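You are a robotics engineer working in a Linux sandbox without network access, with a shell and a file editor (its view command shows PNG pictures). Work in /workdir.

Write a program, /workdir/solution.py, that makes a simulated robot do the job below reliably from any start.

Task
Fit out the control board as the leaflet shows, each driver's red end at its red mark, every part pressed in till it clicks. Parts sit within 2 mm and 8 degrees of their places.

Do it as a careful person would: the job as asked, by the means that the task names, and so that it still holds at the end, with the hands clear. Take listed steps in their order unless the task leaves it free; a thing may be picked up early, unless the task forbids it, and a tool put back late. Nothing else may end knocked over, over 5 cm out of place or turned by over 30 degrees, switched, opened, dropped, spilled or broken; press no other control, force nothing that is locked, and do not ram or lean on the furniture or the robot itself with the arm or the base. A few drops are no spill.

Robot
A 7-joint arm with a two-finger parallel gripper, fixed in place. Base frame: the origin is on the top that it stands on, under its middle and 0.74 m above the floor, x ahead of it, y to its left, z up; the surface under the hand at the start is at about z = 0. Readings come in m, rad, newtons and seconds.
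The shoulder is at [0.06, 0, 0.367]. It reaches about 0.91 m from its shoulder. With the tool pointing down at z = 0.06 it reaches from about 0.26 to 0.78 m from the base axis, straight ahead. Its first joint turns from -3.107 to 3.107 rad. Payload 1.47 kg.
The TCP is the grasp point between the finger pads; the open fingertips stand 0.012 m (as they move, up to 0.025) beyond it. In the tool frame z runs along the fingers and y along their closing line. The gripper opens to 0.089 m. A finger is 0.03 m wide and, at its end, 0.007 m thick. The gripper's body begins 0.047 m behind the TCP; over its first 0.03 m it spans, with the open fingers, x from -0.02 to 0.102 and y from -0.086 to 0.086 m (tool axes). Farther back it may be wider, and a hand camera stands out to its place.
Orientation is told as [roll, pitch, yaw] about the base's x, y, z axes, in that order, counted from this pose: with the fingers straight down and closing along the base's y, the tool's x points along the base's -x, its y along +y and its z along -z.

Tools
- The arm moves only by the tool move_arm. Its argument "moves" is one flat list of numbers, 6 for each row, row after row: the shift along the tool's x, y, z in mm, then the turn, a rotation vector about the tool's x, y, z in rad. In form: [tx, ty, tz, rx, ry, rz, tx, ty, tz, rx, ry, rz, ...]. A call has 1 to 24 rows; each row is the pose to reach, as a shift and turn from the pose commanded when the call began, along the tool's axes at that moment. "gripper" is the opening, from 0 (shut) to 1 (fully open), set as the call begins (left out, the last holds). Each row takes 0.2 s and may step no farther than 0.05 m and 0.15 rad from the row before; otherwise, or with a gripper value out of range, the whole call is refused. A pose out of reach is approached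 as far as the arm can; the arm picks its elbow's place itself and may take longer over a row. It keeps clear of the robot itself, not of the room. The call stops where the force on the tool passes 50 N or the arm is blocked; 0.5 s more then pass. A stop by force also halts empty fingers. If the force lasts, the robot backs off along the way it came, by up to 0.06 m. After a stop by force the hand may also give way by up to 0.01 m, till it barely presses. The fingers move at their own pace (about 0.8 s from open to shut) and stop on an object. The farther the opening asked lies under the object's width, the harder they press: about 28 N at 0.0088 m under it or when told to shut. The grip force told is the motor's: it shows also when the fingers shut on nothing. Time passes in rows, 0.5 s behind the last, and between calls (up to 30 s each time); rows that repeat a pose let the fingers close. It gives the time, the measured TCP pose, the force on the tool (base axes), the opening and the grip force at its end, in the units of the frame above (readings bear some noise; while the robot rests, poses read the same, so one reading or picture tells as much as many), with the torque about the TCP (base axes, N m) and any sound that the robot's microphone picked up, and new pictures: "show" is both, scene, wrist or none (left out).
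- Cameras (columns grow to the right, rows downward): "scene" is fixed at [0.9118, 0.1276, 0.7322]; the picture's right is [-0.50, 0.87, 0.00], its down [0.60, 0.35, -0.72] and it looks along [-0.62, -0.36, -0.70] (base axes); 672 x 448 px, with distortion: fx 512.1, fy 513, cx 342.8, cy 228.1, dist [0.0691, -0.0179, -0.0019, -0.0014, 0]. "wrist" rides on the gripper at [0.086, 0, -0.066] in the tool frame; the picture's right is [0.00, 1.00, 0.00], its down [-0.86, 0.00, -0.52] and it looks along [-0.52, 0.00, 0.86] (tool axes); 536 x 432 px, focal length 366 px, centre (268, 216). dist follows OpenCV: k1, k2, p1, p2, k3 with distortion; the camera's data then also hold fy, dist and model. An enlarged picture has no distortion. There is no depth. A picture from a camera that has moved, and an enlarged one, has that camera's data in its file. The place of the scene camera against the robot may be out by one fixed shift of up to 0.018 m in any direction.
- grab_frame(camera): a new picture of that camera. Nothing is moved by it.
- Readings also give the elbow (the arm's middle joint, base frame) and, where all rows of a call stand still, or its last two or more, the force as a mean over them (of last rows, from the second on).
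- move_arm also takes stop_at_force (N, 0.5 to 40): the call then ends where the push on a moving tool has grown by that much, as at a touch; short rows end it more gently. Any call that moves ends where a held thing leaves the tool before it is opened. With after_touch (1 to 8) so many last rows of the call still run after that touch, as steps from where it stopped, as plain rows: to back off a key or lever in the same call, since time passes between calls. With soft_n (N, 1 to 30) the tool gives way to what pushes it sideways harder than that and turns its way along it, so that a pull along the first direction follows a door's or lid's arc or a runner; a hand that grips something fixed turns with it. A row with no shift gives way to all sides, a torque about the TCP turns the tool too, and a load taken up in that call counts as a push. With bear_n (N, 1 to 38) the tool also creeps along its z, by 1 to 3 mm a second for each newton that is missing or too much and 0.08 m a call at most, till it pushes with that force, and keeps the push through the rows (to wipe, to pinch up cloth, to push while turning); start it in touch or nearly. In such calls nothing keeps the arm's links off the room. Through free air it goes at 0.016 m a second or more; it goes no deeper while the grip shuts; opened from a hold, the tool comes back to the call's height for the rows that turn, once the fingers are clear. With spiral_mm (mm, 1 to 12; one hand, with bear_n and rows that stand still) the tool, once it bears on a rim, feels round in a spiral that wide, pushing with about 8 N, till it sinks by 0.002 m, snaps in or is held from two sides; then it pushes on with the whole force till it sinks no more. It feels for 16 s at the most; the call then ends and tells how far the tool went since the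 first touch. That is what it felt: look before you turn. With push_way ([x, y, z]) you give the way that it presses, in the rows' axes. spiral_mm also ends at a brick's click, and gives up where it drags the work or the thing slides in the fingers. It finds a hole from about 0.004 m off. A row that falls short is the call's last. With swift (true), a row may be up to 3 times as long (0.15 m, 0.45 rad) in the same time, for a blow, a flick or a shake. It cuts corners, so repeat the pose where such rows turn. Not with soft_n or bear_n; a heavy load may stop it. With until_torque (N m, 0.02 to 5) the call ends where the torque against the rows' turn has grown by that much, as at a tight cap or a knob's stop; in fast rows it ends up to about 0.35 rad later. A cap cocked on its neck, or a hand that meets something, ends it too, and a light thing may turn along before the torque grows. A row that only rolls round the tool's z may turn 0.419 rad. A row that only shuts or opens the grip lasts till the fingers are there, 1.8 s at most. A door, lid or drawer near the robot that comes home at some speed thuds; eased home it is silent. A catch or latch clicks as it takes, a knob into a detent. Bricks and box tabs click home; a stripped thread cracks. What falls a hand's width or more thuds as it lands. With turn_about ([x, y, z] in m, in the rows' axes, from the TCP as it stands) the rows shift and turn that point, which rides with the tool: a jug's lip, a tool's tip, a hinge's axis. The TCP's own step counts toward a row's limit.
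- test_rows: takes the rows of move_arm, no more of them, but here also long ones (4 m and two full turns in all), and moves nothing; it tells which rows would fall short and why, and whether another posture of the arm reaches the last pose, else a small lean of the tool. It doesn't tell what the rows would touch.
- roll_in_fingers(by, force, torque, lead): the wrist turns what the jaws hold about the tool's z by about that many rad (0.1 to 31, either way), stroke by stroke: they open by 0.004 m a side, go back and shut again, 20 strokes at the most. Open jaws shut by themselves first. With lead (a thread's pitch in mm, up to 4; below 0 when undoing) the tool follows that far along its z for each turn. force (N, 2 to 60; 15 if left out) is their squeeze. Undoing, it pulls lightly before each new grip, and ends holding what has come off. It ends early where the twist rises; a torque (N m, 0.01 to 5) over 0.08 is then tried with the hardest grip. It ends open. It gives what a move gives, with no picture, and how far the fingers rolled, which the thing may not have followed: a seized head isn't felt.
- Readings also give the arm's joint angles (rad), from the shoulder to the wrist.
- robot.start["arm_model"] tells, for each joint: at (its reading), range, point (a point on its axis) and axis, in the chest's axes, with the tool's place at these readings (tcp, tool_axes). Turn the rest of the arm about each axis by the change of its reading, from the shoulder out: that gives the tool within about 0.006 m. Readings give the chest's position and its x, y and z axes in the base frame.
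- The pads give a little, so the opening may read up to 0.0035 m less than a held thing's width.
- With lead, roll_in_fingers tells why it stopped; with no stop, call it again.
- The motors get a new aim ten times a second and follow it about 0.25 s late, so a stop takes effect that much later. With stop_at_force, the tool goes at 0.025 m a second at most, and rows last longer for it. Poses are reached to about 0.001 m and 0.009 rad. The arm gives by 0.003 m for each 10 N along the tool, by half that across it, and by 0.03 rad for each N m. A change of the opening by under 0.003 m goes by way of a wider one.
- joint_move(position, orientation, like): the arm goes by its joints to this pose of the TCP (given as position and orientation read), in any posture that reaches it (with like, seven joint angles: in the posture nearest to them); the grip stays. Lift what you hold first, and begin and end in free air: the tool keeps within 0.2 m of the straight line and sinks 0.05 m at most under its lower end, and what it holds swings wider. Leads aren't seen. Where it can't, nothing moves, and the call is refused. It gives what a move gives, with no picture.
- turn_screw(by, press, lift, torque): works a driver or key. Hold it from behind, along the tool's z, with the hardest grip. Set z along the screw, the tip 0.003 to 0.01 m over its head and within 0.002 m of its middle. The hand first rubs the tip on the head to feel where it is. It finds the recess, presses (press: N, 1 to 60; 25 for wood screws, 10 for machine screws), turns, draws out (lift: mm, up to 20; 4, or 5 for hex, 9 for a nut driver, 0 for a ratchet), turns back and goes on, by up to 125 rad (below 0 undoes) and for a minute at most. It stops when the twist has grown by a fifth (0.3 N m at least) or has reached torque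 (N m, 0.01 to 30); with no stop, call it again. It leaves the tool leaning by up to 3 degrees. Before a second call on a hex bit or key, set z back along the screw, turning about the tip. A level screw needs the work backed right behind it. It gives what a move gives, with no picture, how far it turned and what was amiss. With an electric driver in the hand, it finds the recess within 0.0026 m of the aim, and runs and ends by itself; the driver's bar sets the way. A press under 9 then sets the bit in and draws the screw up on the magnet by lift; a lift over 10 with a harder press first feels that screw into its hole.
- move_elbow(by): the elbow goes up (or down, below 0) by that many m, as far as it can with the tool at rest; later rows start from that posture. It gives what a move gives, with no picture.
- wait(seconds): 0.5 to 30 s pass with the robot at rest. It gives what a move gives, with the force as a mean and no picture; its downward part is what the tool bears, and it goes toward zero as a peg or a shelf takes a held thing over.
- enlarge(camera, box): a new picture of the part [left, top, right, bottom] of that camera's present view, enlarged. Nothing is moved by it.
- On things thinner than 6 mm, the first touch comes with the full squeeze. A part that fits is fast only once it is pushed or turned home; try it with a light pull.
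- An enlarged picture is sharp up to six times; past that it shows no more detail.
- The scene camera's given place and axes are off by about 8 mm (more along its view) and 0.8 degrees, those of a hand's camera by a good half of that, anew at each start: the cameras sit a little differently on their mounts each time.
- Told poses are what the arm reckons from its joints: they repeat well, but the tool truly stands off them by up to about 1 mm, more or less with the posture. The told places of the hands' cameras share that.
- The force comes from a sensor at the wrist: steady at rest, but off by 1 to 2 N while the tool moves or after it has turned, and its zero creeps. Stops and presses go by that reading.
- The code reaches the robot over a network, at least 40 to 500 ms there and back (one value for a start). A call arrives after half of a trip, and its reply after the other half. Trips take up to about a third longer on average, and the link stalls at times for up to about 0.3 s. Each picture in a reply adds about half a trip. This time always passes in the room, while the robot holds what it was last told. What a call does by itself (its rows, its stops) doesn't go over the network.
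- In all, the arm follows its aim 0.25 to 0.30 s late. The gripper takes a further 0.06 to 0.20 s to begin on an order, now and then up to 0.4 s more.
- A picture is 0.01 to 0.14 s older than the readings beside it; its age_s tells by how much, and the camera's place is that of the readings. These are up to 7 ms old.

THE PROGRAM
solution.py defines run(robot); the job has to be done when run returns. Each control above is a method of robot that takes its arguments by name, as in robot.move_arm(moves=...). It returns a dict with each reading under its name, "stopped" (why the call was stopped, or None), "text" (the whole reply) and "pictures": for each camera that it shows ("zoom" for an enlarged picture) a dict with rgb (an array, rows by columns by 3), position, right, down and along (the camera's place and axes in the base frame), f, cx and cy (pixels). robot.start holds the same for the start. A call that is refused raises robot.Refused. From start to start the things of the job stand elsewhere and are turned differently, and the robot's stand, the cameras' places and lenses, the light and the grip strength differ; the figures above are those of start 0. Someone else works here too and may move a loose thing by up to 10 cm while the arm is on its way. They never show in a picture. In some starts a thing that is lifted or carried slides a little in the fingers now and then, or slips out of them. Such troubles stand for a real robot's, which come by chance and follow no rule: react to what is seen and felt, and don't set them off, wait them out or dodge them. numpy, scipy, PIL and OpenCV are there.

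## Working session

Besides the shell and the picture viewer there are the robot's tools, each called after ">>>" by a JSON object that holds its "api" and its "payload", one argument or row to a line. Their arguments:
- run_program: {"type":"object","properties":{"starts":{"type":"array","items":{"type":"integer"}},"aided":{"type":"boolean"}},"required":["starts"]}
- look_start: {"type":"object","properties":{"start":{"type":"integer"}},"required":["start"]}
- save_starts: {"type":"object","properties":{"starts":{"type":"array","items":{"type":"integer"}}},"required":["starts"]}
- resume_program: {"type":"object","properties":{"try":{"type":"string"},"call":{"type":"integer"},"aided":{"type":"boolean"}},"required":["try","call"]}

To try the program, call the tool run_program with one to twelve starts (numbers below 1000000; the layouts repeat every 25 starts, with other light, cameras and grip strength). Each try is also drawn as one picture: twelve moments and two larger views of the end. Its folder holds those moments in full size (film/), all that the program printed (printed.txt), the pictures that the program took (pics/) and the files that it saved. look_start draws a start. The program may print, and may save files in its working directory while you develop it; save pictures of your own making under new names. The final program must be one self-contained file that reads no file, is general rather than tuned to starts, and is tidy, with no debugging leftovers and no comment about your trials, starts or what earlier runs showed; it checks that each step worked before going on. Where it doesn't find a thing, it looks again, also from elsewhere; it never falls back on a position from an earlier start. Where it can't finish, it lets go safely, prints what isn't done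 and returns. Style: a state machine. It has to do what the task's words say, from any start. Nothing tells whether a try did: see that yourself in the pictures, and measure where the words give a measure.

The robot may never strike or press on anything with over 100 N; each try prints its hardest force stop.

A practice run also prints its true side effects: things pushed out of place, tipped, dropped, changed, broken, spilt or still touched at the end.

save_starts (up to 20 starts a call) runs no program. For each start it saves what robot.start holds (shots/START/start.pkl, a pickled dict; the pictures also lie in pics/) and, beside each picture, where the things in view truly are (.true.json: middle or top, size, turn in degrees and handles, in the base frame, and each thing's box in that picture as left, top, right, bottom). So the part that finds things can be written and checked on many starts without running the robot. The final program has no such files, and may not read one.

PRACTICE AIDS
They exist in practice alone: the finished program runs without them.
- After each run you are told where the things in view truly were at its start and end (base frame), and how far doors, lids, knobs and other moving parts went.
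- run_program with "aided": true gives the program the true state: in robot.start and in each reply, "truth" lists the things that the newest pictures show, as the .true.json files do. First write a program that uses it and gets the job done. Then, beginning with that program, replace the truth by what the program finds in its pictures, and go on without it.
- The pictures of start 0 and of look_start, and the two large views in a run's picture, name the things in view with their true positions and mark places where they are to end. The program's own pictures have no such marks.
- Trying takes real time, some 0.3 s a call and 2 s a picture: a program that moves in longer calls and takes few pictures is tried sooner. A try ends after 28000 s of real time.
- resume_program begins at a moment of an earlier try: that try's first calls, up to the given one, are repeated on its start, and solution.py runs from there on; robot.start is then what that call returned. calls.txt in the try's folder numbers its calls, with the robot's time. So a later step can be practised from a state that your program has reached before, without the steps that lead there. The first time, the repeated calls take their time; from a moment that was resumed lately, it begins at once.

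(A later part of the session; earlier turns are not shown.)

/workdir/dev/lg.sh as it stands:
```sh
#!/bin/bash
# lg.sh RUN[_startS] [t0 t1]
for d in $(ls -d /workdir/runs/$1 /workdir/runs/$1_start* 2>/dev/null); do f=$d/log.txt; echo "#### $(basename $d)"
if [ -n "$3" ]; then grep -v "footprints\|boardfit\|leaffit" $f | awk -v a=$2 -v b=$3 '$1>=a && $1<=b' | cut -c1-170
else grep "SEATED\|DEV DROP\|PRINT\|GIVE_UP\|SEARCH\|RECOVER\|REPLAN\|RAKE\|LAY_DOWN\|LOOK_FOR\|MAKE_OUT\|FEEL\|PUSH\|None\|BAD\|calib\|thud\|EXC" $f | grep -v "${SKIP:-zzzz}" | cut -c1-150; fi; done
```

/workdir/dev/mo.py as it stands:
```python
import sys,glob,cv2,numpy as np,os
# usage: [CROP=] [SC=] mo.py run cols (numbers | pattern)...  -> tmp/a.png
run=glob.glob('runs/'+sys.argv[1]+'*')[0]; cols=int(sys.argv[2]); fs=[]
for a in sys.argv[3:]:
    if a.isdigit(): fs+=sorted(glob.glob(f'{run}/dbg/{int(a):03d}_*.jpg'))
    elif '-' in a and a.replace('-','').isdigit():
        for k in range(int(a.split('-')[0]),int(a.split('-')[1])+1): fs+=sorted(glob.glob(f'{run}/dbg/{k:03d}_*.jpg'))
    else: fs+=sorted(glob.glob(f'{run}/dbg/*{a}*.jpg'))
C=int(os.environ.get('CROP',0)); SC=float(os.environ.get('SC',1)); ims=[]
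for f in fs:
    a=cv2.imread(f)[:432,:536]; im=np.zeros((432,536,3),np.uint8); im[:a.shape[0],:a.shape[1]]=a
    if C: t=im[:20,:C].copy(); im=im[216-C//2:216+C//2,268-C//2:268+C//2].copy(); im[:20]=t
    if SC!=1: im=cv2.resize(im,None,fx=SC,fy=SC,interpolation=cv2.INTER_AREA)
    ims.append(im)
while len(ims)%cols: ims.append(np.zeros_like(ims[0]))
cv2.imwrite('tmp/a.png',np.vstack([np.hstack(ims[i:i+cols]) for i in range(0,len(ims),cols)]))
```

```bash
cd /workdir; dev/lg.sh 023_start3 256 580 | grep -v "grip #\|refit\|PRESS\|scan:" | cut -c1-140
```

```text
#### 023_start3
  256 DEV DROP Y [-25.63   5.   113.34]
  258 == BRING Y t289
  258 PRINT Trouble: the part has slipped out of the fingers.
  258 == RECOVER Y t289
  258 == LOOK_FOR_IT Y t290
  262   #70 id axis driver mid [453.6 330.1   7.3] yaw -103 tilt 99 q 0.88 s 0.81 (free 0.88 0.82 low 0.2) rest d 418 1.4s
  262 == INSPECT Y t294
  267   #72 id axis driver mid [454.  330.6   7.1] yaw -103 tilt 99 q 0.86 s 0.82 (free 0.88 0.85 low -1.1) rest d 177 1.3s
  267   plan axis driver None 0.4s
  269   plan narrow plug w13.2 slant 0>0 final False to [ 476. -105.    8.] grip [ 6.   0.  24.7] 1.8s
  269 == INSPECT Y t302
  273   #74 id narrow plug mid [446.3 292.2   7.5] yaw 88 tilt 90 q 0.82 s 0.81 (free 0.86 0.86 low -1.6) rest d 179 2.1s
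  275   plan narrow plug w13.2 slant 0>0 final False to [ 476. -105.    8.] grip [ 6.   0.  24.7] 1.4s
  275 == REACH Y t307
  281    fingers 0.0 -> 13.3 F [0.  0.1 0.1]
  283 == BRING Y t324
  283 == REPLAN Y t324
  284   plan narrow plug w13.2 slant -1>2 final False to [ 485. -105.    8.] grip [ 4.5  0.1 25.6] 1.1s
  284 == BRING Y t324
  291 == SET_DOWN Y t333
  294    ! t339 [ 481.3 -104.8   32.7] F [ 0.1  0.2 -0.5] stopped in row 12: force
  296 == INSPECT Y t343
  302   #81 id axis driver mid [453.7 330.5   7.1] yaw -103 tilt 99 q 0.87 s 0.84 (free 0.88 0.85 low -1.0) rest d 177 1.2s
  303   plan axis driver None 0.4s
  303 == RAKE Y t351
  310 == INSPECT Y t369
  314   #83 id axis driver mid [452.9 317.7   7.2] yaw -96 tilt 99 q 0.91 s 0.88 (free 0.92 0.89 low -0.6) rest d 229 1.4s
  314 == INSPECT Y t373
  318   #85 id axis driver mid [452.9 317.9   7.1] yaw -96 tilt 99 q 0.88 s 0.86 (free 0.89 0.88 low -1.0) rest d 178 2.0s
  319   plan axis driver None 0.4s
  319 == RAKE Y t376
  326 == INSPECT Y t395
  332   #87 id axis driver mid [452.6 298.    7.2] yaw -85 tilt 99 q 0.70 s 0.81 (free 0.70 0.83 low -0.8) rest d 219 1.8s
  332 == INSPECT Y t401
  335   #89 id axis driver mid [452.6 298.2   7.1] yaw -85 tilt 99 q 0.86 s 0.83 (free 0.88 0.85 low -1.0) rest d 177 1.3s
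  336   plan axis driver None 0.4s
  336 == RAKE Y t405
  342 == INSPECT Y t421
  344 == INSPECT Y t425
  354   #92 id STRAY wide plug mid [307.7 706.8  16.4] yaw -152 tilt 94 q 0.53 s 0.41 (free 0.53 0.41 low 4.2) FREE d 244 8.0s
  361   #93 id STRAY axis driver mid [243.9 659.1   7.3] yaw 15 tilt 99 q 0.50 s 0.24 (free 0.53 0.28 low 4.6) rest d 200 7.0s
  364   #94 id axis driver mid [277.2 584.8  11.4] yaw 168 tilt 0 q 0.84 s 0.90 (free 0.86 0.91 low -1.0) rest d 183 2.9s
  365   plan axis driver w13.9 slant 0>0 final True to [297. 259.  19.] grip [ 0.   1.6 31.9] 0.5s
  365 == REACH Y t427
  373    fingers 0.0 -> 14.0 F [0.2 0.4 0.3]
  376 == BRING Y t459
  387   #100 board here [0.04 0.05 -0.08 | -0.0 -0.1 0.0]
  389 == ALIGN Y t467
  393   #101 board here [0.05 0.00 0.03 | -0.0 -0.1 0.0]
  398    ! t473 [295.3 259.2  50.9] F [ 0.2  0.5 -1.4] heard: snap stopped in row 18: force
  399 CLICK Y cam -179 [0.26 -0.23 0.01 | -0.1 -0.3 -0.3] pokes 0
  399 == RELEASE Y t475
  403   #104 board here [-0.01 -0.29 0.01 | -0.1 -0.0 0.0]
  403 SEATED Y pokes 0 carries 3 [-0.12 -0.01 0.36 | -0.2 0.2 -0.1] True
  403 == SEARCH Z t478
  409   #105 id STRAY axis driver mid [259.2 670.3   8.6] yaw -149 tilt 42 q 0.53 s 0.25 (free 0.53 0.25 low -7.6) FREE d 337 3.9s
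  423   #106 id STRAY relay mid [427.8 287.4  13.8] yaw -85 tilt 103 q 0.00 s 0.35 (free 0.00 0.35 low -0.8) FREE d 515 13.6s
  435   #108 id STRAY relay mid [405.1 678.1  33.2] yaw 49 tilt 95 q 0.55 s 0.34 (free 0.55 0.34 low 16.4) FREE d 151 7.1s
  444   #109 id STRAY wide plug mid [338.1 706.9  22.2] yaw -10 tilt 110 q 0.53 s 0.43 (free 0.53 0.43 low 6.8) FREE d 190 8.8s
  457   #111 id STRAY relay mid [424.4 717.9  21. ] yaw -54 tilt 64 q 0.49 s 0.26 (free 0.49 0.26 low 5.8) FREE d 172 9.4s
  465   #113 id STRAY axis driver mid [246.7 677.3  24.9] yaw -132 tilt 79 q 0.50 s 0.23 (free 0.50 0.23 low 11.6) FREE d 167 4.9s
  472   #115 id STRAY axis driver mid [236.9 664.8  14.1] yaw -154 tilt 76 q 0.51 s 0.27 (free 0.51 0.27 low 0.6) FREE d 176 3.9s
  481   #117 id axis driver mid [453.7 289.6   7.2] yaw -80 tilt 99 q 0.87 s 0.82 (free 0.88 0.84 low -0.9) rest d 186 5.1s
  481 == INSPECT Z t544
  485   #119 id axis driver mid [453.5 289.7   7.2] yaw -80 tilt 99 q 0.86 s 0.81 (free 0.87 0.83 low -1.0) rest d 176 1.9s
  486   plan axis driver None 0.4s
  486 == RAKE Z t548
  494 == INSPECT Z t565
  500   #121 id STRAY axis driver mid [451.  279.3   8.7] yaw -179 tilt 96 q 0.35 s 0.52 (free 0.35 0.52 low -3.7) FREE d 216 3.6s
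  500 == SEARCH Z t569
  505   #123 id axis driver mid [455.2 280.4   7.3] yaw -76 tilt 99 q 0.87 s 0.84 (free 0.87 0.85 low -1.1) rest d 361 1.5s
  505 == INSPECT Z t576
  508   #125 id axis driver mid [455.1 280.5   7.1] yaw -76 tilt 99 q 0.87 s 0.83 (free 0.88 0.86 low -0.9) rest d 177 1.3s
  509   plan axis driver None 0.5s
  509 == RAKE Z t580
  519 == INSPECT Z t597
  523   #127 id axis driver mid [457.9 271.4   7. ] yaw -69 tilt 99 q 0.36 s 0.80 (free 0.36 0.80 low -0.8) rest d 206 1.9s
  523 == INSPECT Z t600
  529   #129 id axis driver mid [457.6 271.9   7.2] yaw -69 tilt 99 q 0.88 s 0.85 (free 0.89 0.86 low -0.8) rest d 176 2.5s
  529   plan axis driver None 0.3s
  529 == RAKE Z t604
  544 == INSPECT Z t628
  553   #131 id axis driver mid [461.7 248.9   7.1] yaw -72 tilt 99 q 0.88 s 0.84 (free 0.88 0.85 low -1.0) rest d 178 2.5s
  554   plan axis driver None 0.5s
  554 == RAKE Z t639
  557 == INSPECT Z t639
  568 == SEARCH Z t655
  573   #136 id axis driver mid [461.7 248.7   7.3] yaw -73 tilt 99 q 0.61 s 0.83 (free 0.57 0.83 low -2.0) rest d 339 1.8s
  573 == INSPECT Z t661
```

```bash
cd /workdir; SC=0.75 python3 dev/mo.py 023_start3 3 71 73 82 86 90 132; dev/lg.sh 023_start3 557 700 | grep -v "grip #\|refit\|PRESS\|scan:" | cut -c1-140
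```

```text
#### 023_start3
  557 == INSPECT Z t639
  568 == SEARCH Z t655
  573   #136 id axis driver mid [461.7 248.7   7.3] yaw -73 tilt 99 q 0.61 s 0.83 (free 0.57 0.83 low -2.0) rest d 339 1.8s
  573 == INSPECT Z t661
  583 == SEARCH Z t676
  586   #141 id axis driver mid [461.8 248.4   7.3] yaw -72 tilt 99 q 0.80 s 0.86 (free 0.81 0.87 low -1.4) rest d 337 1.2s
  586 == INSPECT Z t679
  594 == SEARCH Z t691
  597   #146 id axis driver mid [461.7 248.5   7.3] yaw -72 tilt 99 q 0.84 s 0.86 (free 0.85 0.87 low -1.2) rest d 338 1.1s
  597 == INSPECT Z t693
  605 == SEARCH Z t706
  608   #151 id axis driver mid [461.9 248.5   7.3] yaw -72 tilt 99 q 0.80 s 0.86 (free 0.81 0.87 low -1.4) rest d 337 1.4s
  608 == INSPECT Z t708
  615 == SEARCH Z t720
  618   #156 id axis driver mid [461.7 248.5   7.3] yaw -72 tilt 99 q 0.83 s 0.86 (free 0.84 0.87 low -1.3) rest d 338 1.0s
  618 == INSPECT Z t722
  626 == SEARCH Z t735
  630   #161 id axis driver mid [461.7 248.6   7.3] yaw -72 tilt 99 q 0.80 s 0.86 (free 0.81 0.87 low -1.0) rest d 337 1.3s
  630 == INSPECT Z t737
  639 == GIVE_UP Z t750
  639 == INSPECT E0 t750
  644   #166 id extruder driver mid [170.5 326.8  11.4] yaw 16 tilt 0 q 0.81 s 0.90 (free 0.84 0.93 low -1.0) rest d 183 2.8s
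  647   #167 id yellow fuse mid [232.4 324.1   8.3] yaw -166 tilt 135 q 0.92 s 0.92 (free 0.92 0.92 low -0.4) FREE d 180 3.5s
  648   plan extruder driver w11.0 slant 0>0 final True to [297. 201.  19.] grip [ 1.6  0.  30.9] 0.9s
  648 == REACH E0 t752
  656    fingers 0.0 -> 10.8 F [0.1 0.  0.2]
  659 == BRING E0 t772
  665 DEV DROP E0 [ 17.3    8.28 112.39]
  667 == BRING E0 t781
  667 PRINT Trouble: the part has slipped out of the fingers.
  667 == RECOVER E0 t781
  668 == LOOK_FOR_IT E0 t782
  673   #173 id extruder driver mid [117.3 158.6   7.3] yaw -128 tilt 99 q 0.84 s 0.84 (free 0.84 0.84 low -0.4) rest d 414 1.9s
  676   #174 id axis driver mid [461.1 248.4   7.3] yaw -72 tilt 99 q 0.87 s 0.83 (free 0.87 0.84 low -0.9) rest d 336 3.5s
  676 == INSPECT E0 t786
  681   #176 id extruder driver mid [117.9 159.6   7.1] yaw -127 tilt 99 q 0.83 s 0.85 (free 0.84 0.87 low -1.1) rest d 242 2.4s
  682   plan extruder driver None 0.3s
  682 == RAKE E0 t793
  686 == INSPECT E0 t793
  692   #178 id extruder driver mid [117.7 159.2   7.2] yaw -128 tilt 99 q 0.83 s 0.86 (free 0.83 0.86 low -0.6) rest d 243 2.5s
  693   plan extruder driver None 0.4s
  693 == RAKE E0 t801
  698 == INSPECT E0 t801
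```

View /workdir/tmp/a.png

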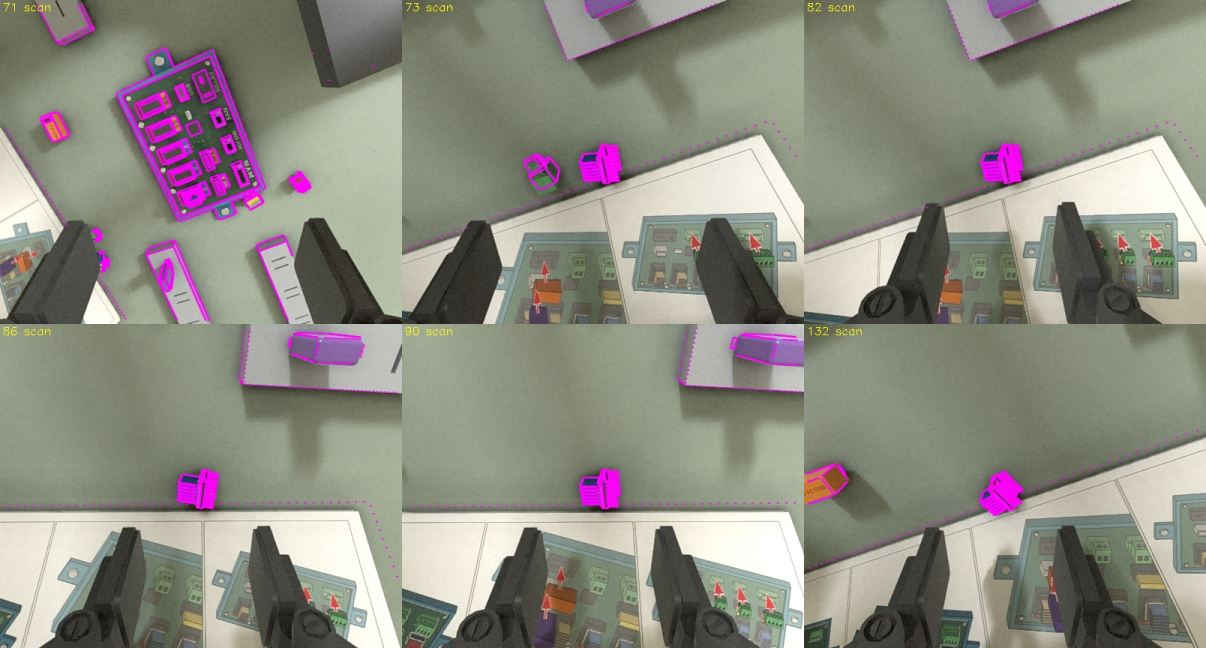

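```bash
cd /workdir; dev/lg.sh 023_start3 1158 1365 | grep " id \|plan\|RAKE\|Trouble" | cut -c1-140; echo; dev/lg.sh 023_start1 747 766 | grep " id " | cut -c1-140; echo;  SKIP="pokes 0\|REPLAN\|RECOVER\|slipped" dev/lg.sh 023_start12 | uniq -f1 | head -60; cat dev/mm.py
```

```text
 1160 PRINT Trouble: the part has slipped out of the fingers.
 1177   #353 id narrow plug mid [295.9 214.8  23.7] yaw 90 tilt 90 q 0.86 s 0.78 (free 0.86 0.78 low 13.7) FREE d 318 12.3s
 1198   #356 id narrow plug mid [296.3 216.3  19.2] yaw 89 tilt 89 q 0.85 s 0.77 (free 0.85 0.77 low 9.2) FREE d 344 13.2s
 1223   #363 id STRAY axis driver mid [251.  653.8  11.7] yaw 172 tilt 30 q 0.46 s 0.29 (free 0.46 0.29 low -3.3) FREE d 446 6.7s
 1242   #368 id STRAY axis driver mid [243.2 657.5  11.2] yaw 8 tilt 78 q 0.50 s 0.26 (free 0.50 0.26 low -1.7) FREE d 355 6.1s
 1260   #370 id narrow plug mid [295.8 215.3  24.2] yaw 90 tilt 90 q 0.84 s 0.73 (free 0.84 0.73 low 14.2) FREE d 322 15.3s
 1280   #372 id narrow plug mid [296.1 215.7  21.6] yaw 90 tilt 89 q 0.85 s 0.78 (free 0.85 0.78 low 11.6) FREE d 182 12.8s
 1281   plan narrow plug None 0.8s
 1281 == RAKE FAN t1480
 1310   #376 id narrow plug mid [296.  215.   23.2] yaw 90 tilt 90 q 0.86 s 0.79 (free 0.86 0.79 low 13.3) FREE d 257 16.5s
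 1336   #382 id STRAY axis driver mid [245.9 656.3  11.6] yaw -121 tilt 0 q 0.50 s 0.35 (free 0.47 0.35 low -4.2) rest d 487 6.2s
 1345   #384 id narrow plug mid [295.4 214.2  22.3] yaw 89 tilt 89 q 0.91 s 0.88 (free 0.91 0.88 low 12.3) FREE d 489 4.6s
 1363   #386 id narrow plug mid [295.7 215.1  22.8] yaw 90 tilt 91 q 0.84 s 0.73 (free 0.84 0.73 low 12.7) FREE d 178 14.6s
 1363   plan narrow plug None 0.7s
 1363 == RAKE FAN t1545

  754   #203 id red fuse mid [263.   89.   13.9] yaw -45 tilt 87 q 0.83 s 0.92 (free 0.83 0.92 low 11.6) FREE d 318 2.3s
  758   #205 id red fuse mid [262.8  89.2  12.9] yaw 135 tilt 87 q 0.83 s 0.90 (free 0.83 0.90 low 10.6) FREE d 170 2.2s
  764   #207 id red fuse mid [262.7  88.8  12.4] yaw 135 tilt 87 q 0.87 s 0.85 (free 0.87 0.85 low 10.0) FREE d 168 2.1s

#### 023_start12
   20 calib True (452.3 -71.2 -0.1) yaw -44.9 tilt 0.1 [ 3.03 -3.23 -0.49  2.09  4.42 -7.78]
  128 DEV DROP X [-31.22  30.07 112.42]
  129 == LOOK_FOR_IT X t120
  182 DEV DROP Y [-30.86  10.47 114.59]
  183 == LOOK_FOR_IT Y t190
  304 DEV DROP Z [-29.86  25.74 113.3 ]
  305 == LOOK_FOR_IT Z t344
  458 DEV DROP E1 [ 73.33  12.85 113.36]
  460 == LOOK_FOR_IT E1 t536
  649 DEV DROP 20 A [-25.32  -1.   112.43]
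  651 == LOOK_FOR_IT 20 A t758
  833 DEV DROP 10 A [-34.36  16.2  113.07]
  835 == LOOK_FOR_IT 10 A t986
  845   plan red fuse None 0.6s
  845 == RAKE 10 A t994
  850   plan red fuse None 0.8s
  850 == RAKE 10 A t999
  856   plan red fuse None 0.8s
  856 == RAKE 10 A t1003
  861   plan red fuse None 0.7s
  861 == RAKE 10 A t1007
  861 == GIVE_UP 10 A t1007
  884 DEV DROP HOT END [-26.09 -15.66 113.35]
  885 == LOOK_FOR_IT HOT END t1041
 1110 DEV DROP RELAY [ 65.19 -14.36 109.72]
 1112 == LOOK_FOR_IT RELAY t1339
 1235 PRINT Not done: 10 A.
import sys,glob,cv2,numpy as np,os
# mm.py cols run:n,n,n ...
cols=int(sys.argv[1]); ims=[]
for a in sys.argv[2:]:
    r,ns=a.split(':')
    for n in ns.split(','):
        f=glob.glob(f'/workdir/runs/{r}/dbg/{int(n):03d}_*.jpg')[0]; x=cv2.imread(f)[:432,:536]; im=np.zeros((432,536,3),np.uint8); im[:x.shape[0],:x.shape[1]]=x
        t=im[:20,:380].copy(); im=im[:,78:458].copy(); im[:20]=t; cv2.putText(im,r,(3,425),0,.6,(0,255,255),2); ims.append(cv2.resize(im,None,fx=.58,fy=.58,interpolation=cv2.INTER_AREA))
while len(ims)%cols: ims.append(0*ims[0])
cv2.imwrite('/workdir/tmp/a.png',np.vstack([np.hstack(ims[i:i+cols]) for i in range(0,len(ims),cols)]))
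```

```bash
cd /workdir; cat src/20_models.py
```

```text
# ----------------------------------------------------------------------------
# The things: their looks and measures.
# ----------------------------------------------------------------------------

# Hue and its tolerance (degrees), range of saturation, range of brightness,
# all after the picture has been balanced on the table top.
LOOKS = {
    "none": (0, 400, 9, 9, 9, 9),
    "blue": (220, 19, 0.36, 9, 0.02, 9),
    "gold": (38, 18, 0.52, 9, 0.08, 9),
    "red": (2, 14, 0.45, 9, 0.10, 9),
    "yellow": (47, 11, 0.47, 9, 0.10, 9),
    "green": (122, 23, 0.34, 9, 0.10, 9),
    "orange": (24, 12, 0.50, 9, 0.12, 9),
    "purple": (288, 40, 0.18, 9, 0.06, 9),
    "teal": (193, 13, 0.40, 9, 0.06, 9),
    "pcb": (125, 45, 0.24, 9, -9, 0.50),
    "white": (0, 400, -9, 0.25, 0.58, 9),
    "black": (0, 400, -9, 0.32, -9, 0.30),
    "metal": (0, 400, -9, 0.45, -9, 9),
    "grey": (0, 400, -9, 0.24, 0.12, 9),
    "paper": (0, 400, -9, 0.35, 0.30, 9),
    "hole": (0, 400, -9, 9, -9, 0.10),
}
MATERIALS = list(LOOKS)
LOOK_TABLE = np.array(list(LOOKS.values()), np.float32)
COLOURED = LOOK_TABLE[:, 1] <= 40
GREENEST = np.array([0.07 if m in ("white", "grey", "paper") else 9 for m in LOOKS], np.float32)   # the table has 0.14
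TABLE_COLOUR = np.array([0.47, 0.50, 0.41], np.float32)
FILM = 0.02   # the thickness given to prints and labels


class Kind:
    """A sort of thing: what it looks like, and the room that it takes."""

    def __init__(self, name, boxes, solid=None, berth=0.8, spacing=1.0):
        self.name, self.shape = name, Shape(boxes, spacing)
        self.solid = Solid.of(solid or [b for b in boxes if min(np.subtract(b[2], b[1])) > 2 * FILM], berth)
        self.colours = tuple(m for m in dict.fromkeys(self.shape.material) if COLOURED[m])


class PartKind(Kind):
    """A part for the board. Its frame lies in the face that meets the socket, z up.

    handles: (number of a box of the solid, axis along which the fingers close, cost of using it).
    """

    def __init__(self, name, boxes, solid, handles, symmetric=False, outline=None):
        super().__init__(name, boxes, solid, spacing=0.7)
        self.outline = Shape(outline or boxes, 1.2)   # its looks without the details that repeat
        self.handles, self.symmetric = handles, symmetric
        self.perches = []   # poses in which it may lie over the corner of a rack, x pointing out
        self.points = self.shape.corners.reshape(-1, 3)
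        self.foot = -self.shape.low[2]   # how far it reaches into its socket
        body = pose(position=self.solid.middle[0])   # the twins are the half turns that leave its body as it is
        self.twins = [body @ pose(turn(axis * math.pi)) @ inverse(body) for axis in (0 * EX, EX, EY, EZ)]
        volumes = np.prod(self.shape.hi - self.shape.lo, axis=1)
        self.centroid = np.average((self.shape.lo + self.shape.hi) / 2, axis=0, weights=volumes)
        self.rests = []   # (pose on a level top, angle by which it may be tipped), upright first
        for down in sorted(np.unique(ConvexHull(self.points).equations[:, :3].round(3), axis=0), key=lambda n: n[2]):
            R = aligning(unit(down), -EZ)
            points, centroid = self.points @ R.T, R @ self.centroid
            floor = points[:, 2].min()
            outline = cv2.convexHull(points[points[:, 2] < floor + 0.1, :2].astype(np.float32))
            margin = cv2.pointPolygonTest(outline, tuple(centroid[:2]), True)
            if margin > 0.3 and all(R[2] @ other[2, :3] < 0.997 for other, _ in self.rests):
                self.rests.append((pose(R, (*-centroid[:2], -floor)), math.atan2(margin, centroid[2] - floor)))

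    def lowest(self, T):
        return apply(T, self.points)[:, 2].min()


def driver(name, sink, pcb):
    block = box(sink, 11.0, (-8.6, 5.35), (4.1, 17.0))
    base = [box(pcb, 15.25, (-10.2, 6.6), (2.45, 4.1), 0.15), box("red", 15.25, (6.6, 10.2), (2.45, 4.1), 0.15)]
    base += [box("black", span(x, 2.5), 20.4, (0, 2.45), 0.15) for x in (-6.35, 6.35)]
    fins = [box(sink, 11.0, (-8.6, 5.35), (4.1, 6.25))]
    fins += [box(sink, 11.0, span(-1.63 + (k - 2.5) * 2.6, 1.06), (6.25, 17.0), 0.1) for k in range(6)]
    pins = [box("gold", span(x, 0.72), span((k - 3.5) * 2.54, 0.72), (-6.1, 0)) for x in (-6.35, 6.35) for k in range(8)]
    solid = [block, box(pcb, 15.2, 20.3, (0, 4.1)), box("gold", 13.4, 18.5, (-6.1, 0))]
    handles = [(0, 0, 0.0), (0, 1, 0.1), (1, 0, 0.5), (1, 1, 0.5)]
    return PartKind(name, fins + base + pins, solid, handles, outline=[block] + base)


def fuse(name, colour):
    boxes = [box(colour, 19.0, 4.05, (0, 10.3), 0.48), box(colour, 19.08, 5.29, (10.3, 12.3), 0.48),
             box("metal", span(-4.64, 5.24), 0.7, (-6.5, 0)), box("metal", span(4.64, 5.24), 0.7, (-6.5, 0))]
    solid = [box(colour, 19.0, 4.6, (0, 12.3)), box("metal", 14.5, 0.7, (-6.5, 0))]
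    kind = PartKind(name, boxes, solid, [(0, 0, 0.0), (0, 1, 0.0)], symmetric=True)
    for flat, _ in sorted(kind.rests, key=lambda rest: rest[1])[-2:]:
        flat = flat_pose(0, 0, -heading(flat[:3, 2])) @ flat
        kind.perches.append(shifted(flat, -EX * apply(flat, (0, 0, 11.8))[0]))
    return kind


def plug(name, poles):
    half = 1.5 + 2.54 * poles
    boxes = [box("green", 2 * half, (-8.0, 7.06), (0, 12.1), 0.55),
             box("green", (1.04 - half, half - 3.8), 5.92, (-7.9, 0), 0.3),
             box("green", (half - 1.68, half - 0.19), (0.9, 3.1), (-7.9, 0), 0.3)]
    solid = list(boxes)
    for x in (np.arange(poles) - (poles - 1) / 2) * 5.08:
        boxes.append(box("black", span(x, 3.3), span(1.24, 4.5), (12.1, 12.1 + FILM)))
        boxes.append(box("metal", span(x, 3.35), (-8.0 - FILM, -8.0), span(7.05, 3.48)))
    return PartKind(name, boxes, solid, [(0, 0, 0.0), (0, 1, 0.0)])


def relay():
    solid = [box("orange", 29.05, 13.1, (0, 17.3), 1.0), box("metal", span(-10.0, 0.8), 6.5, (-6.1, 0)),
             box("metal", span(7.0, 6.5), 0.8, (-6.1, 0))]
    mark = box("black", span(9.58, 4.74), 8.9, (17.3, 17.3 + FILM))
    return PartKind("relay", solid + [mark], solid, [(0, 1, 0.0), (0, 0, 0.2)])


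def stick():
    boxes = [box("purple", 17.85, 8.8, (0, 33.8), 1.86), box("metal", 12.0, 4.5, (-10.0, 0))]
    return PartKind("stick", boxes, boxes, [(0, 1, 0.0), (0, 0, 0.2)], symmetric=True)


AXIS_DRIVER, EXTRUDER_DRIVER = driver("axis driver", "blue", "white"), driver("extruder driver", "gold", "black")
RED_FUSE, YELLOW_FUSE = fuse("red fuse", "red"), fuse("yellow fuse", "yellow")
NARROW_PLUG, WIDE_PLUG = plug("narrow plug", 2), plug("wide plug", 4)
RELAY, STICK = relay(), stick()
PART_KINDS = (AXIS_DRIVER, EXTRUDER_DRIVER, RED_FUSE, YELLOW_FUSE, NARROW_PLUG, WIDE_PLUG, RELAY, STICK)

# The board's frame lies on the table under its middle: x from socket X to E1, y toward the red marks.
PCB_TOP = 11.15


class Socket:
    """A place on the board: the part that it takes, and the pose that the part has in it."""

    def __init__(self, name, kind, x, y, size, material, holes):
        self.name, self.kind, top = name, kind, PCB_TOP + size[2]
        self.seat = pose(position=(x, y, top))
        self.boxes = [box(material, span(x, size[0]), span(y, size[1]), (PCB_TOP, top))]
        self.boxes += [box("hole", span(x + dx, wide), span(y + dy, deep), (top, top + FILM))
                       for dx, dy, wide, deep in holes]


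def driver_socket(name, kind, x):
    return Socket(name, kind, x, 27, (18.07, 23.25, 8.36), "black", [(dx, 0, 2.35, 19.8) for dx in (-6.35, 6.35)])


def fuse_socket(name, kind, x):
    return Socket(name, kind, x, -6, (22.07, 9.09, 9.86), "black", [(0, 0, 16.0, 2.27)])


def plug_socket(name, kind, x):
    half = kind.shape.high[0]
    return Socket(name, kind, x, -36, (2 * half + 4.27, 11.1, 10.93), "green",
                  [(-1.41, 0, 2 * half - 3.29, 7.38), (half - 0.91, 2.0, 2.9, 3.85)])


# In the order of the leaflet's steps.
SOCKETS = (
    driver_socket("X", AXIS_DRIVER, -58), driver_socket("Y", AXIS_DRIVER, -29), driver_socket("Z", AXIS_DRIVER, 0),
    driver_socket("E0", EXTRUDER_DRIVER, 29), driver_socket("E1", EXTRUDER_DRIVER, 58),
    fuse_socket("20 A", YELLOW_FUSE, -24), fuse_socket("10 A", RED_FUSE, -58),
    plug_socket("HOT END", NARROW_PLUG, -16), plug_socket("FAN", NARROW_PLUG, 17),
    plug_socket("24 V IN", WIDE_PLUG, -55),
    Socket("RELAY", RELAY, 55, -35, (31.05, 15.07, 7.92), "black", [(-10, 0, 2.3, 8.4), (7, 0, 8.4, 2.3)]),
    Socket("USB", STICK, 58, -10, (16.06, 8.9, 12.9), "metal", [(0, 0, 13.5, 6.0)]),
)


def board():
    def label(colour, x, y):
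        return box(colour, span(x, 18.1), y, (PCB_TOP, PCB_TOP + FILM))

    rim = (0.3, PCB_TOP + 1.65)
    boxes = [box("pcb", 162, 106, (0.3, PCB_TOP)), box("black", span(16, 14), span(-6, 14), (0.3, PCB_TOP + 1.35))]
    boxes += [b for socket in SOCKETS for b in socket.boxes]
    for k, x in enumerate(range(-58, 59, 29)):
        boxes += [label("blue" if k < 3 else "yellow", x, (7.37, 14.48)),
                  box("red", span(x, 18.0), (38.68, 44.56), (PCB_TOP, PCB_TOP + 2.7))]
    boxes += [label("red", -58, (-18.57, -11.46)), label("yellow", -24, (-18.57, -11.46))]
    for side in (-1, 1):
        boxes += [box("teal", 171.9, span(side * 55.48, 4.95), rim, 0.5), box("teal", span(side * 83.47, 4.95), 106, rim, 0.5),
                  box("teal", span(side * 97, 22), 23.85, (0.3, 4.65), 0.5)]
    solid = [b for b in boxes if min(np.subtract(b[2], b[1])) > 2 * FILM]
    solid += [box("metal", span(x, 7), span(48.5, 7), (0, PCB_TOP + 11)) for x in (-43.5, -14.5, 14.5, 43.5)]
    solid += [box("metal", span(x, 11), 11, (0, 8)) for x in (-99, 99)]
    solid += [box("metal", span(x, 6), span(y, 6), (0, PCB_TOP + 2.5)) for x in (-75, 75) for y in (-47, 47)]
    solid += [box("metal", span(32, 10), span(-5.9, 5), (0, PCB_TOP + 4))]
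    return Kind("board", boxes, solid, spacing=1.5)


BOARD = board()
TABLE = Solid.of([box("none", 4000, 4000, (-100, 0))], 0.3)
RACK_TOP = 15.0
RACK = Kind("rack", [box("grey", 160, 38, (0, RACK_TOP))], spacing=2.0)

# The leaflet's frame lies in the middle of its foot, z up its face, which leans back.
LEAFLET_LEAN = pose(turn(-EX * 26.8 * DEG))
LEAFLET = Kind("leaflet", [box("paper", 420, (0, 1), (0, 297))], [box("paper", 420, (0, 170), (0, 297))],
               berth=5.0, spacing=6.0)

# What tells a thing from above: a material, its height, the likeness granted to what cannot be seen,
# and rectangles (weight, x, y) that add up.
FOOTPRINTS = {
    BOARD: ("teal", PCB_TOP, 0.0, [(-0.3, 200, 144), (1.3, 174, 118), (-1.15, 158, 102), (0.6, (86, 108), 24),
                                   (0.6, (-108, -86), 24)]),
    RACK: ("grey", RACK_TOP, 0.5, [(-0.6, 180, 58), (1.6, 160, 38)]),
    LEAFLET: ("paper", 0.0, 0.5, [(-0.7, 480, 40), (1.7, 420, (0, 20))]),
}

# In the base frame: the robot's own plate, foot, column and pole.
STAND = Kind("stand", [box("black", 274, (-130, 210), (67, 101)), box("grey", 220, 110, (0, 67)),
                       box("grey", 184, 184, (0, 67)), box("grey", 110, 220, (0, 67)),
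                       box("white", span(60, 104), 104, (101, 330)), box("white", (-50, 10), 70, (101, 170)),
                       box("black", span(-80, 60), span(150, 60), (0, 1200))], berth=3.0, spacing=50.0)

# In the board's frame: the part of the bench that belongs to this job. The arm stays inside FENCE.
WORK_AREA = np.array([[-430, -300], [520, 300]])
FENCE = Kind("fence", [box("none", 3000, (390, 500), (0, 1500)), box("none", (610, 700), 3000, (0, 1500)),
                       box("none", (-1500, -545), (180, 400), (0, 285)), box("none", (-1500, -520), 3000, (0, 70))],
             spacing=1e3)


def fingertip(opening):
    """How far the fingertips stand beyond the TCP; they swing on an arc."""
    return 25.2 - 55 + math.sqrt(55 ** 2 - min(opening / 2 - 8.5, 36) ** 2)


@functools.lru_cache(maxsize=None)
def hand(opening, sweep=0):
    """The gripper with its camera, in the tool's frame, and the room that it takes to open by sweep more."""
    inner, tip = opening / 2, fingertip(opening)
    fingers, berths = [], []
    for side in (-1, 1):
        for x, outer, z, berth in ((30, 6, (-38, 0), 0.0), (17, 15, (-45, -6), 0.0), (26, 24, (-72, -38), 1.0),
                                   (14, 52, (-95, -53), 1.5)):
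            fingers.append(box("black", x, sorted((side * inner, side * (inner + outer + sweep / 2))), np.add(z, tip)))
            berths.append(berth)
    body = [box("white", 50, 102, (-80, -46)), box("white", 76, 104, (-200, -80)), box("black", (-57, -30), 35, (-115, -75)),
            box("black", (70, 92), 28, (-84, -52)), box("black", (90, 103), 28, (-84, -59)),
            box("black", (30, 80), 14, (-128, -70))]
    return Kind("hand", fingers, fingers + body, berth=np.r_[berths, [2.5] * len(body)], spacing=100.0)
```

```bash
cd /workdir; dev/lg.sh 023_start12 833 848 | grep " id " | cut -c1-140; dev/lg.sh 023_start20 525 545 | grep " id " | cut -c1-140; python3 dev/mm.py 4 023_start3:175,177,372,386 023_start1:205,206 ; cat dev/replay.py; cat src/10_geometry.py | sed -n 95,199p
```

```text
  839   #250 id red fuse mid [428.4 -37.3  19. ] yaw -145 tilt 89 q 0.86 s 0.83 (free 0.86 0.83 low 11.9) FREE d 312 2.9s
  844   #252 id red fuse mid [428.7 -37.7  18.2] yaw 35 tilt 89 q 0.85 s 0.81 (free 0.85 0.81 low 11.2) FREE d 170 2.4s
  533   #127 id yellow fuse mid [ 548.7 -235.8   20.8] yaw 57 tilt 89 q 0.84 s 0.92 (free 0.84 0.92 low 11.4) FREE d 302 2.6s
  539   #129 id yellow fuse mid [ 548.5 -235.8   20.4] yaw 57 tilt 89 q 0.85 s 0.91 (free 0.85 0.91 low 10.9) FREE d 172 3.4s
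exec(open('/workdir/dev/lib.py').read())
class R: pass
def sl(T): return math.acos(np.clip(-T[2,2],-1,1))/DEG
def world_of(run,n):
    s=int(rundir(run).split('start')[1])%25
    r=R(); r.start=pickle.load(open(f'/workdir/shots/{s}/start.pkl','rb')); w=World(Arm(r)); w.unknown=LOW
    d=pickle.load(open(f'{rundir(run)}/dbg/{n:03d}.pkl','rb'))
    for k,T in d['things']:
        if k=='board': w.board=Thing(BOARD,T)
        elif k=='leaflet': w.leaflet=Thing(LEAFLET,T)
        elif k=='rack': w.racks.append(Thing(RACK,T))
        elif k=='stray': w.strays.append(Thing(Kind('stray',[box('none',20,20,(0,25))],spacing=100.),T))
        elif k!='stand':
            so=[so for so in SOCKETS if so.kind.name==k and any(np.abs(S-T).max()<1e-3 for S in w.seats(so))]
            if so: w.seated[so[0]]=Thing(KINDS[k],T)
            else: w.loose.append(Thing(KINDS[k],T))
    return w
SO={s.name:s for s in SOCKETS}; fi=lambda x:int(np.isfinite(x).sum())


class Shape:
    """A rigid thing made of coloured boxes, with points sampled on their edges."""

    def __init__(self, boxes, spacing=1.0):
        self.boxes, self.spacing = boxes, spacing
        self.material = np.array([MATERIALS.index(b[0]) for b in boxes])
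        self.lo = np.array([b[1] for b in boxes], float)
        self.hi = np.array([b[2] for b in boxes], float)
        self.bevel = np.array([b[3] for b in boxes], float)
        self.corners = self.lo[:, None] + CORNERS * (self.hi - self.lo)[:, None]
        self.low, self.high = self.lo.min(0), self.hi.max(0)
        self.middle = (self.low + self.high) / 2
        self.radius = np.linalg.norm(self.high - self.low) / 2
        rows = []
        for k, axis, s, t in itertools.product(range(len(boxes)), range(3), (0, 1), (0, 1)):
            length = self.hi[k, axis] - self.lo[k, axis]
            usable = length - 2 * self.bevel[k] - 0.5
            if usable < 0.1:
                continue
            count = max(1, round(usable / spacing))
            for share in 0.5 + ((np.arange(count) + 0.5) / count - 0.5) * usable / length:
                rows.append((k, axis, s, t, share))
        self.edge_rows = rows = np.array(rows)
        self.edge_box, axis = rows[:, 0].astype(int), rows[:, 1].astype(int)
        self.along = np.eye(3)[axis]
        first, second = np.eye(3)[(axis + 1) % 3], np.eye(3)[(axis + 2) % 3]
        self.side1, self.side2 = first * (2 * rows[:, 2:3] - 1), second * (2 * rows[:, 3:4] - 1)
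        self.share = first * rows[:, 2:3] + second * rows[:, 3:4] + self.along * rows[:, 4:5]
        self.edge = self.lo[self.edge_box] + self.share * (self.hi - self.lo)[self.edge_box]

    def cast(self, origin, rays, shrink=0.0):
        """For each ray: where it first meets a box (in ray lengths), the box, the face's axis."""
        inv = (1 / np.where(np.abs(rays) < 1e-9, 1e-9, rays)).astype(np.float32)
        inset = np.minimum(shrink, 0.45 * (self.hi - self.lo))
        lo, hi = (self.lo + inset - origin).astype(np.float32), (self.hi - inset - origin).astype(np.float32)
        enter, leave = [], None
        for axis in range(3):
            a, b = inv[:, axis, None] * lo[:, axis], inv[:, axis, None] * hi[:, axis]
            enter.append(np.minimum(a, b))
            leave = np.maximum(a, b) if leave is None else np.minimum(leave, np.maximum(a, b))
        depth = np.maximum(np.maximum(enter[0], enter[1]), enter[2])
        depth[(depth > leave) | (leave < 0)] = np.inf
        hit, index = depth.argmin(1), np.arange(len(rays))
        return depth[index, hit], hit, np.argmax([e[index, hit] for e in enter], axis=0)


class Solid:
    """Oriented boxes for keeping things apart. Each box wants a berth of its own."""

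    def __init__(self, middle, axes, half, berth):
        self.middle, self.axes, self.half, self.berth = middle, axes, half, berth

    @classmethod
    def of(cls, boxes, berth=0.0):
        lo, hi = (np.array([b[k] for b in boxes], float) for k in (1, 2))
        return cls((lo + hi) / 2, np.tile(np.eye(3), (len(lo), 1, 1)), (hi - lo) / 2, berth + np.zeros(len(lo)))

    @classmethod
    def joined(cls, solids):
        return cls(*(np.concatenate(x) for x in zip(*((s.middle, s.axes, s.half, s.berth) for s in solids))))

    def at(self, T):
        return Solid(apply(T, self.middle), T[:3, :3] @ self.axes, self.half, self.berth)

    def with_berth(self, berth):
        return Solid(self.middle, self.axes, self.half, np.full(len(self.half), float(berth)))

    def near(self, point, reach):
        chosen = self.distances(point) < reach
        return Solid(self.middle[chosen], self.axes[chosen], self.half[chosen], self.berth[chosen])

    def distances(self, points):
        """From each point to each box, less the box's berth."""
        local = points @ self.axes.transpose(1, 0, 2).reshape(3, 3 * len(self.half))
        local = local.reshape(*points.shape[:-1], len(self.half), 3) - np.einsum("ni,nij->nj", self.middle, self.axes)
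        return np.linalg.norm(np.maximum(np.abs(local) - self.half, 0), axis=-1) - self.berth

    def clearance(self, poses, other, enough=3.0):
        """For each of the poses: the room that is left between this solid, put there, and the other."""
        if len(poses) > 300:
            return np.concatenate([self.clearance(poses[k:k + 300], other, enough) for k in range(0, len(poses), 300)])
        middle = self.middle @ poses[:, :3, :3].transpose(0, 2, 1) + poses[:, None, :3, 3]
        reach = np.linalg.norm(self.half, axis=1) + self.berth + enough
        k, a, b = np.nonzero(other.distances(middle) < reach[:, None])
        gaps = box_gaps(middle[k, a], poses[k, :3, :3] @ self.axes[a], self.half[a],
                        other.middle[b], other.axes[b], other.half[b]) - self.berth[a] - other.berth[b]
        room = np.full(len(poses), enough)
        np.minimum.at(room, k, gaps)
        return room


def box_gaps(middle_a, axes_a, half_a, middle_b, axes_b, half_b):
    """The widest gap along any separating axis, for pairs of boxes; below 0 where they overlap."""
    R = axes_a.transpose(0, 2, 1) @ axes_b
    t, size = np.einsum("nij,ni->nj", axes_a, middle_b - middle_a), np.abs(R)
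    faces_a = np.abs(t) - half_a - np.einsum("njk,nk->nj", size, half_b)
    faces_b = np.abs(np.einsum("nj,njk->nk", t, R)) - half_b - np.einsum("nj,njk->nk", half_a, size)
    i, j = [1, 2, 0], [2, 0, 1]
    edges = (np.abs(t[:, j, None] * R[:, i] - t[:, i, None] * R[:, j])
             - half_a[:, i, None] * size[:, j] - half_a[:, j, None] * size[:, i]
             - half_b[:, None, i] * size[:, :, j] - half_b[:, None, j] * size[:, :, i])
    edges = np.where(size < 0.999, edges / np.sqrt(np.maximum(1 - R ** 2, 1e-6)), -np.inf)
    return np.maximum(np.maximum(faces_a, faces_b).max(1), edges.max((1, 2)))
```

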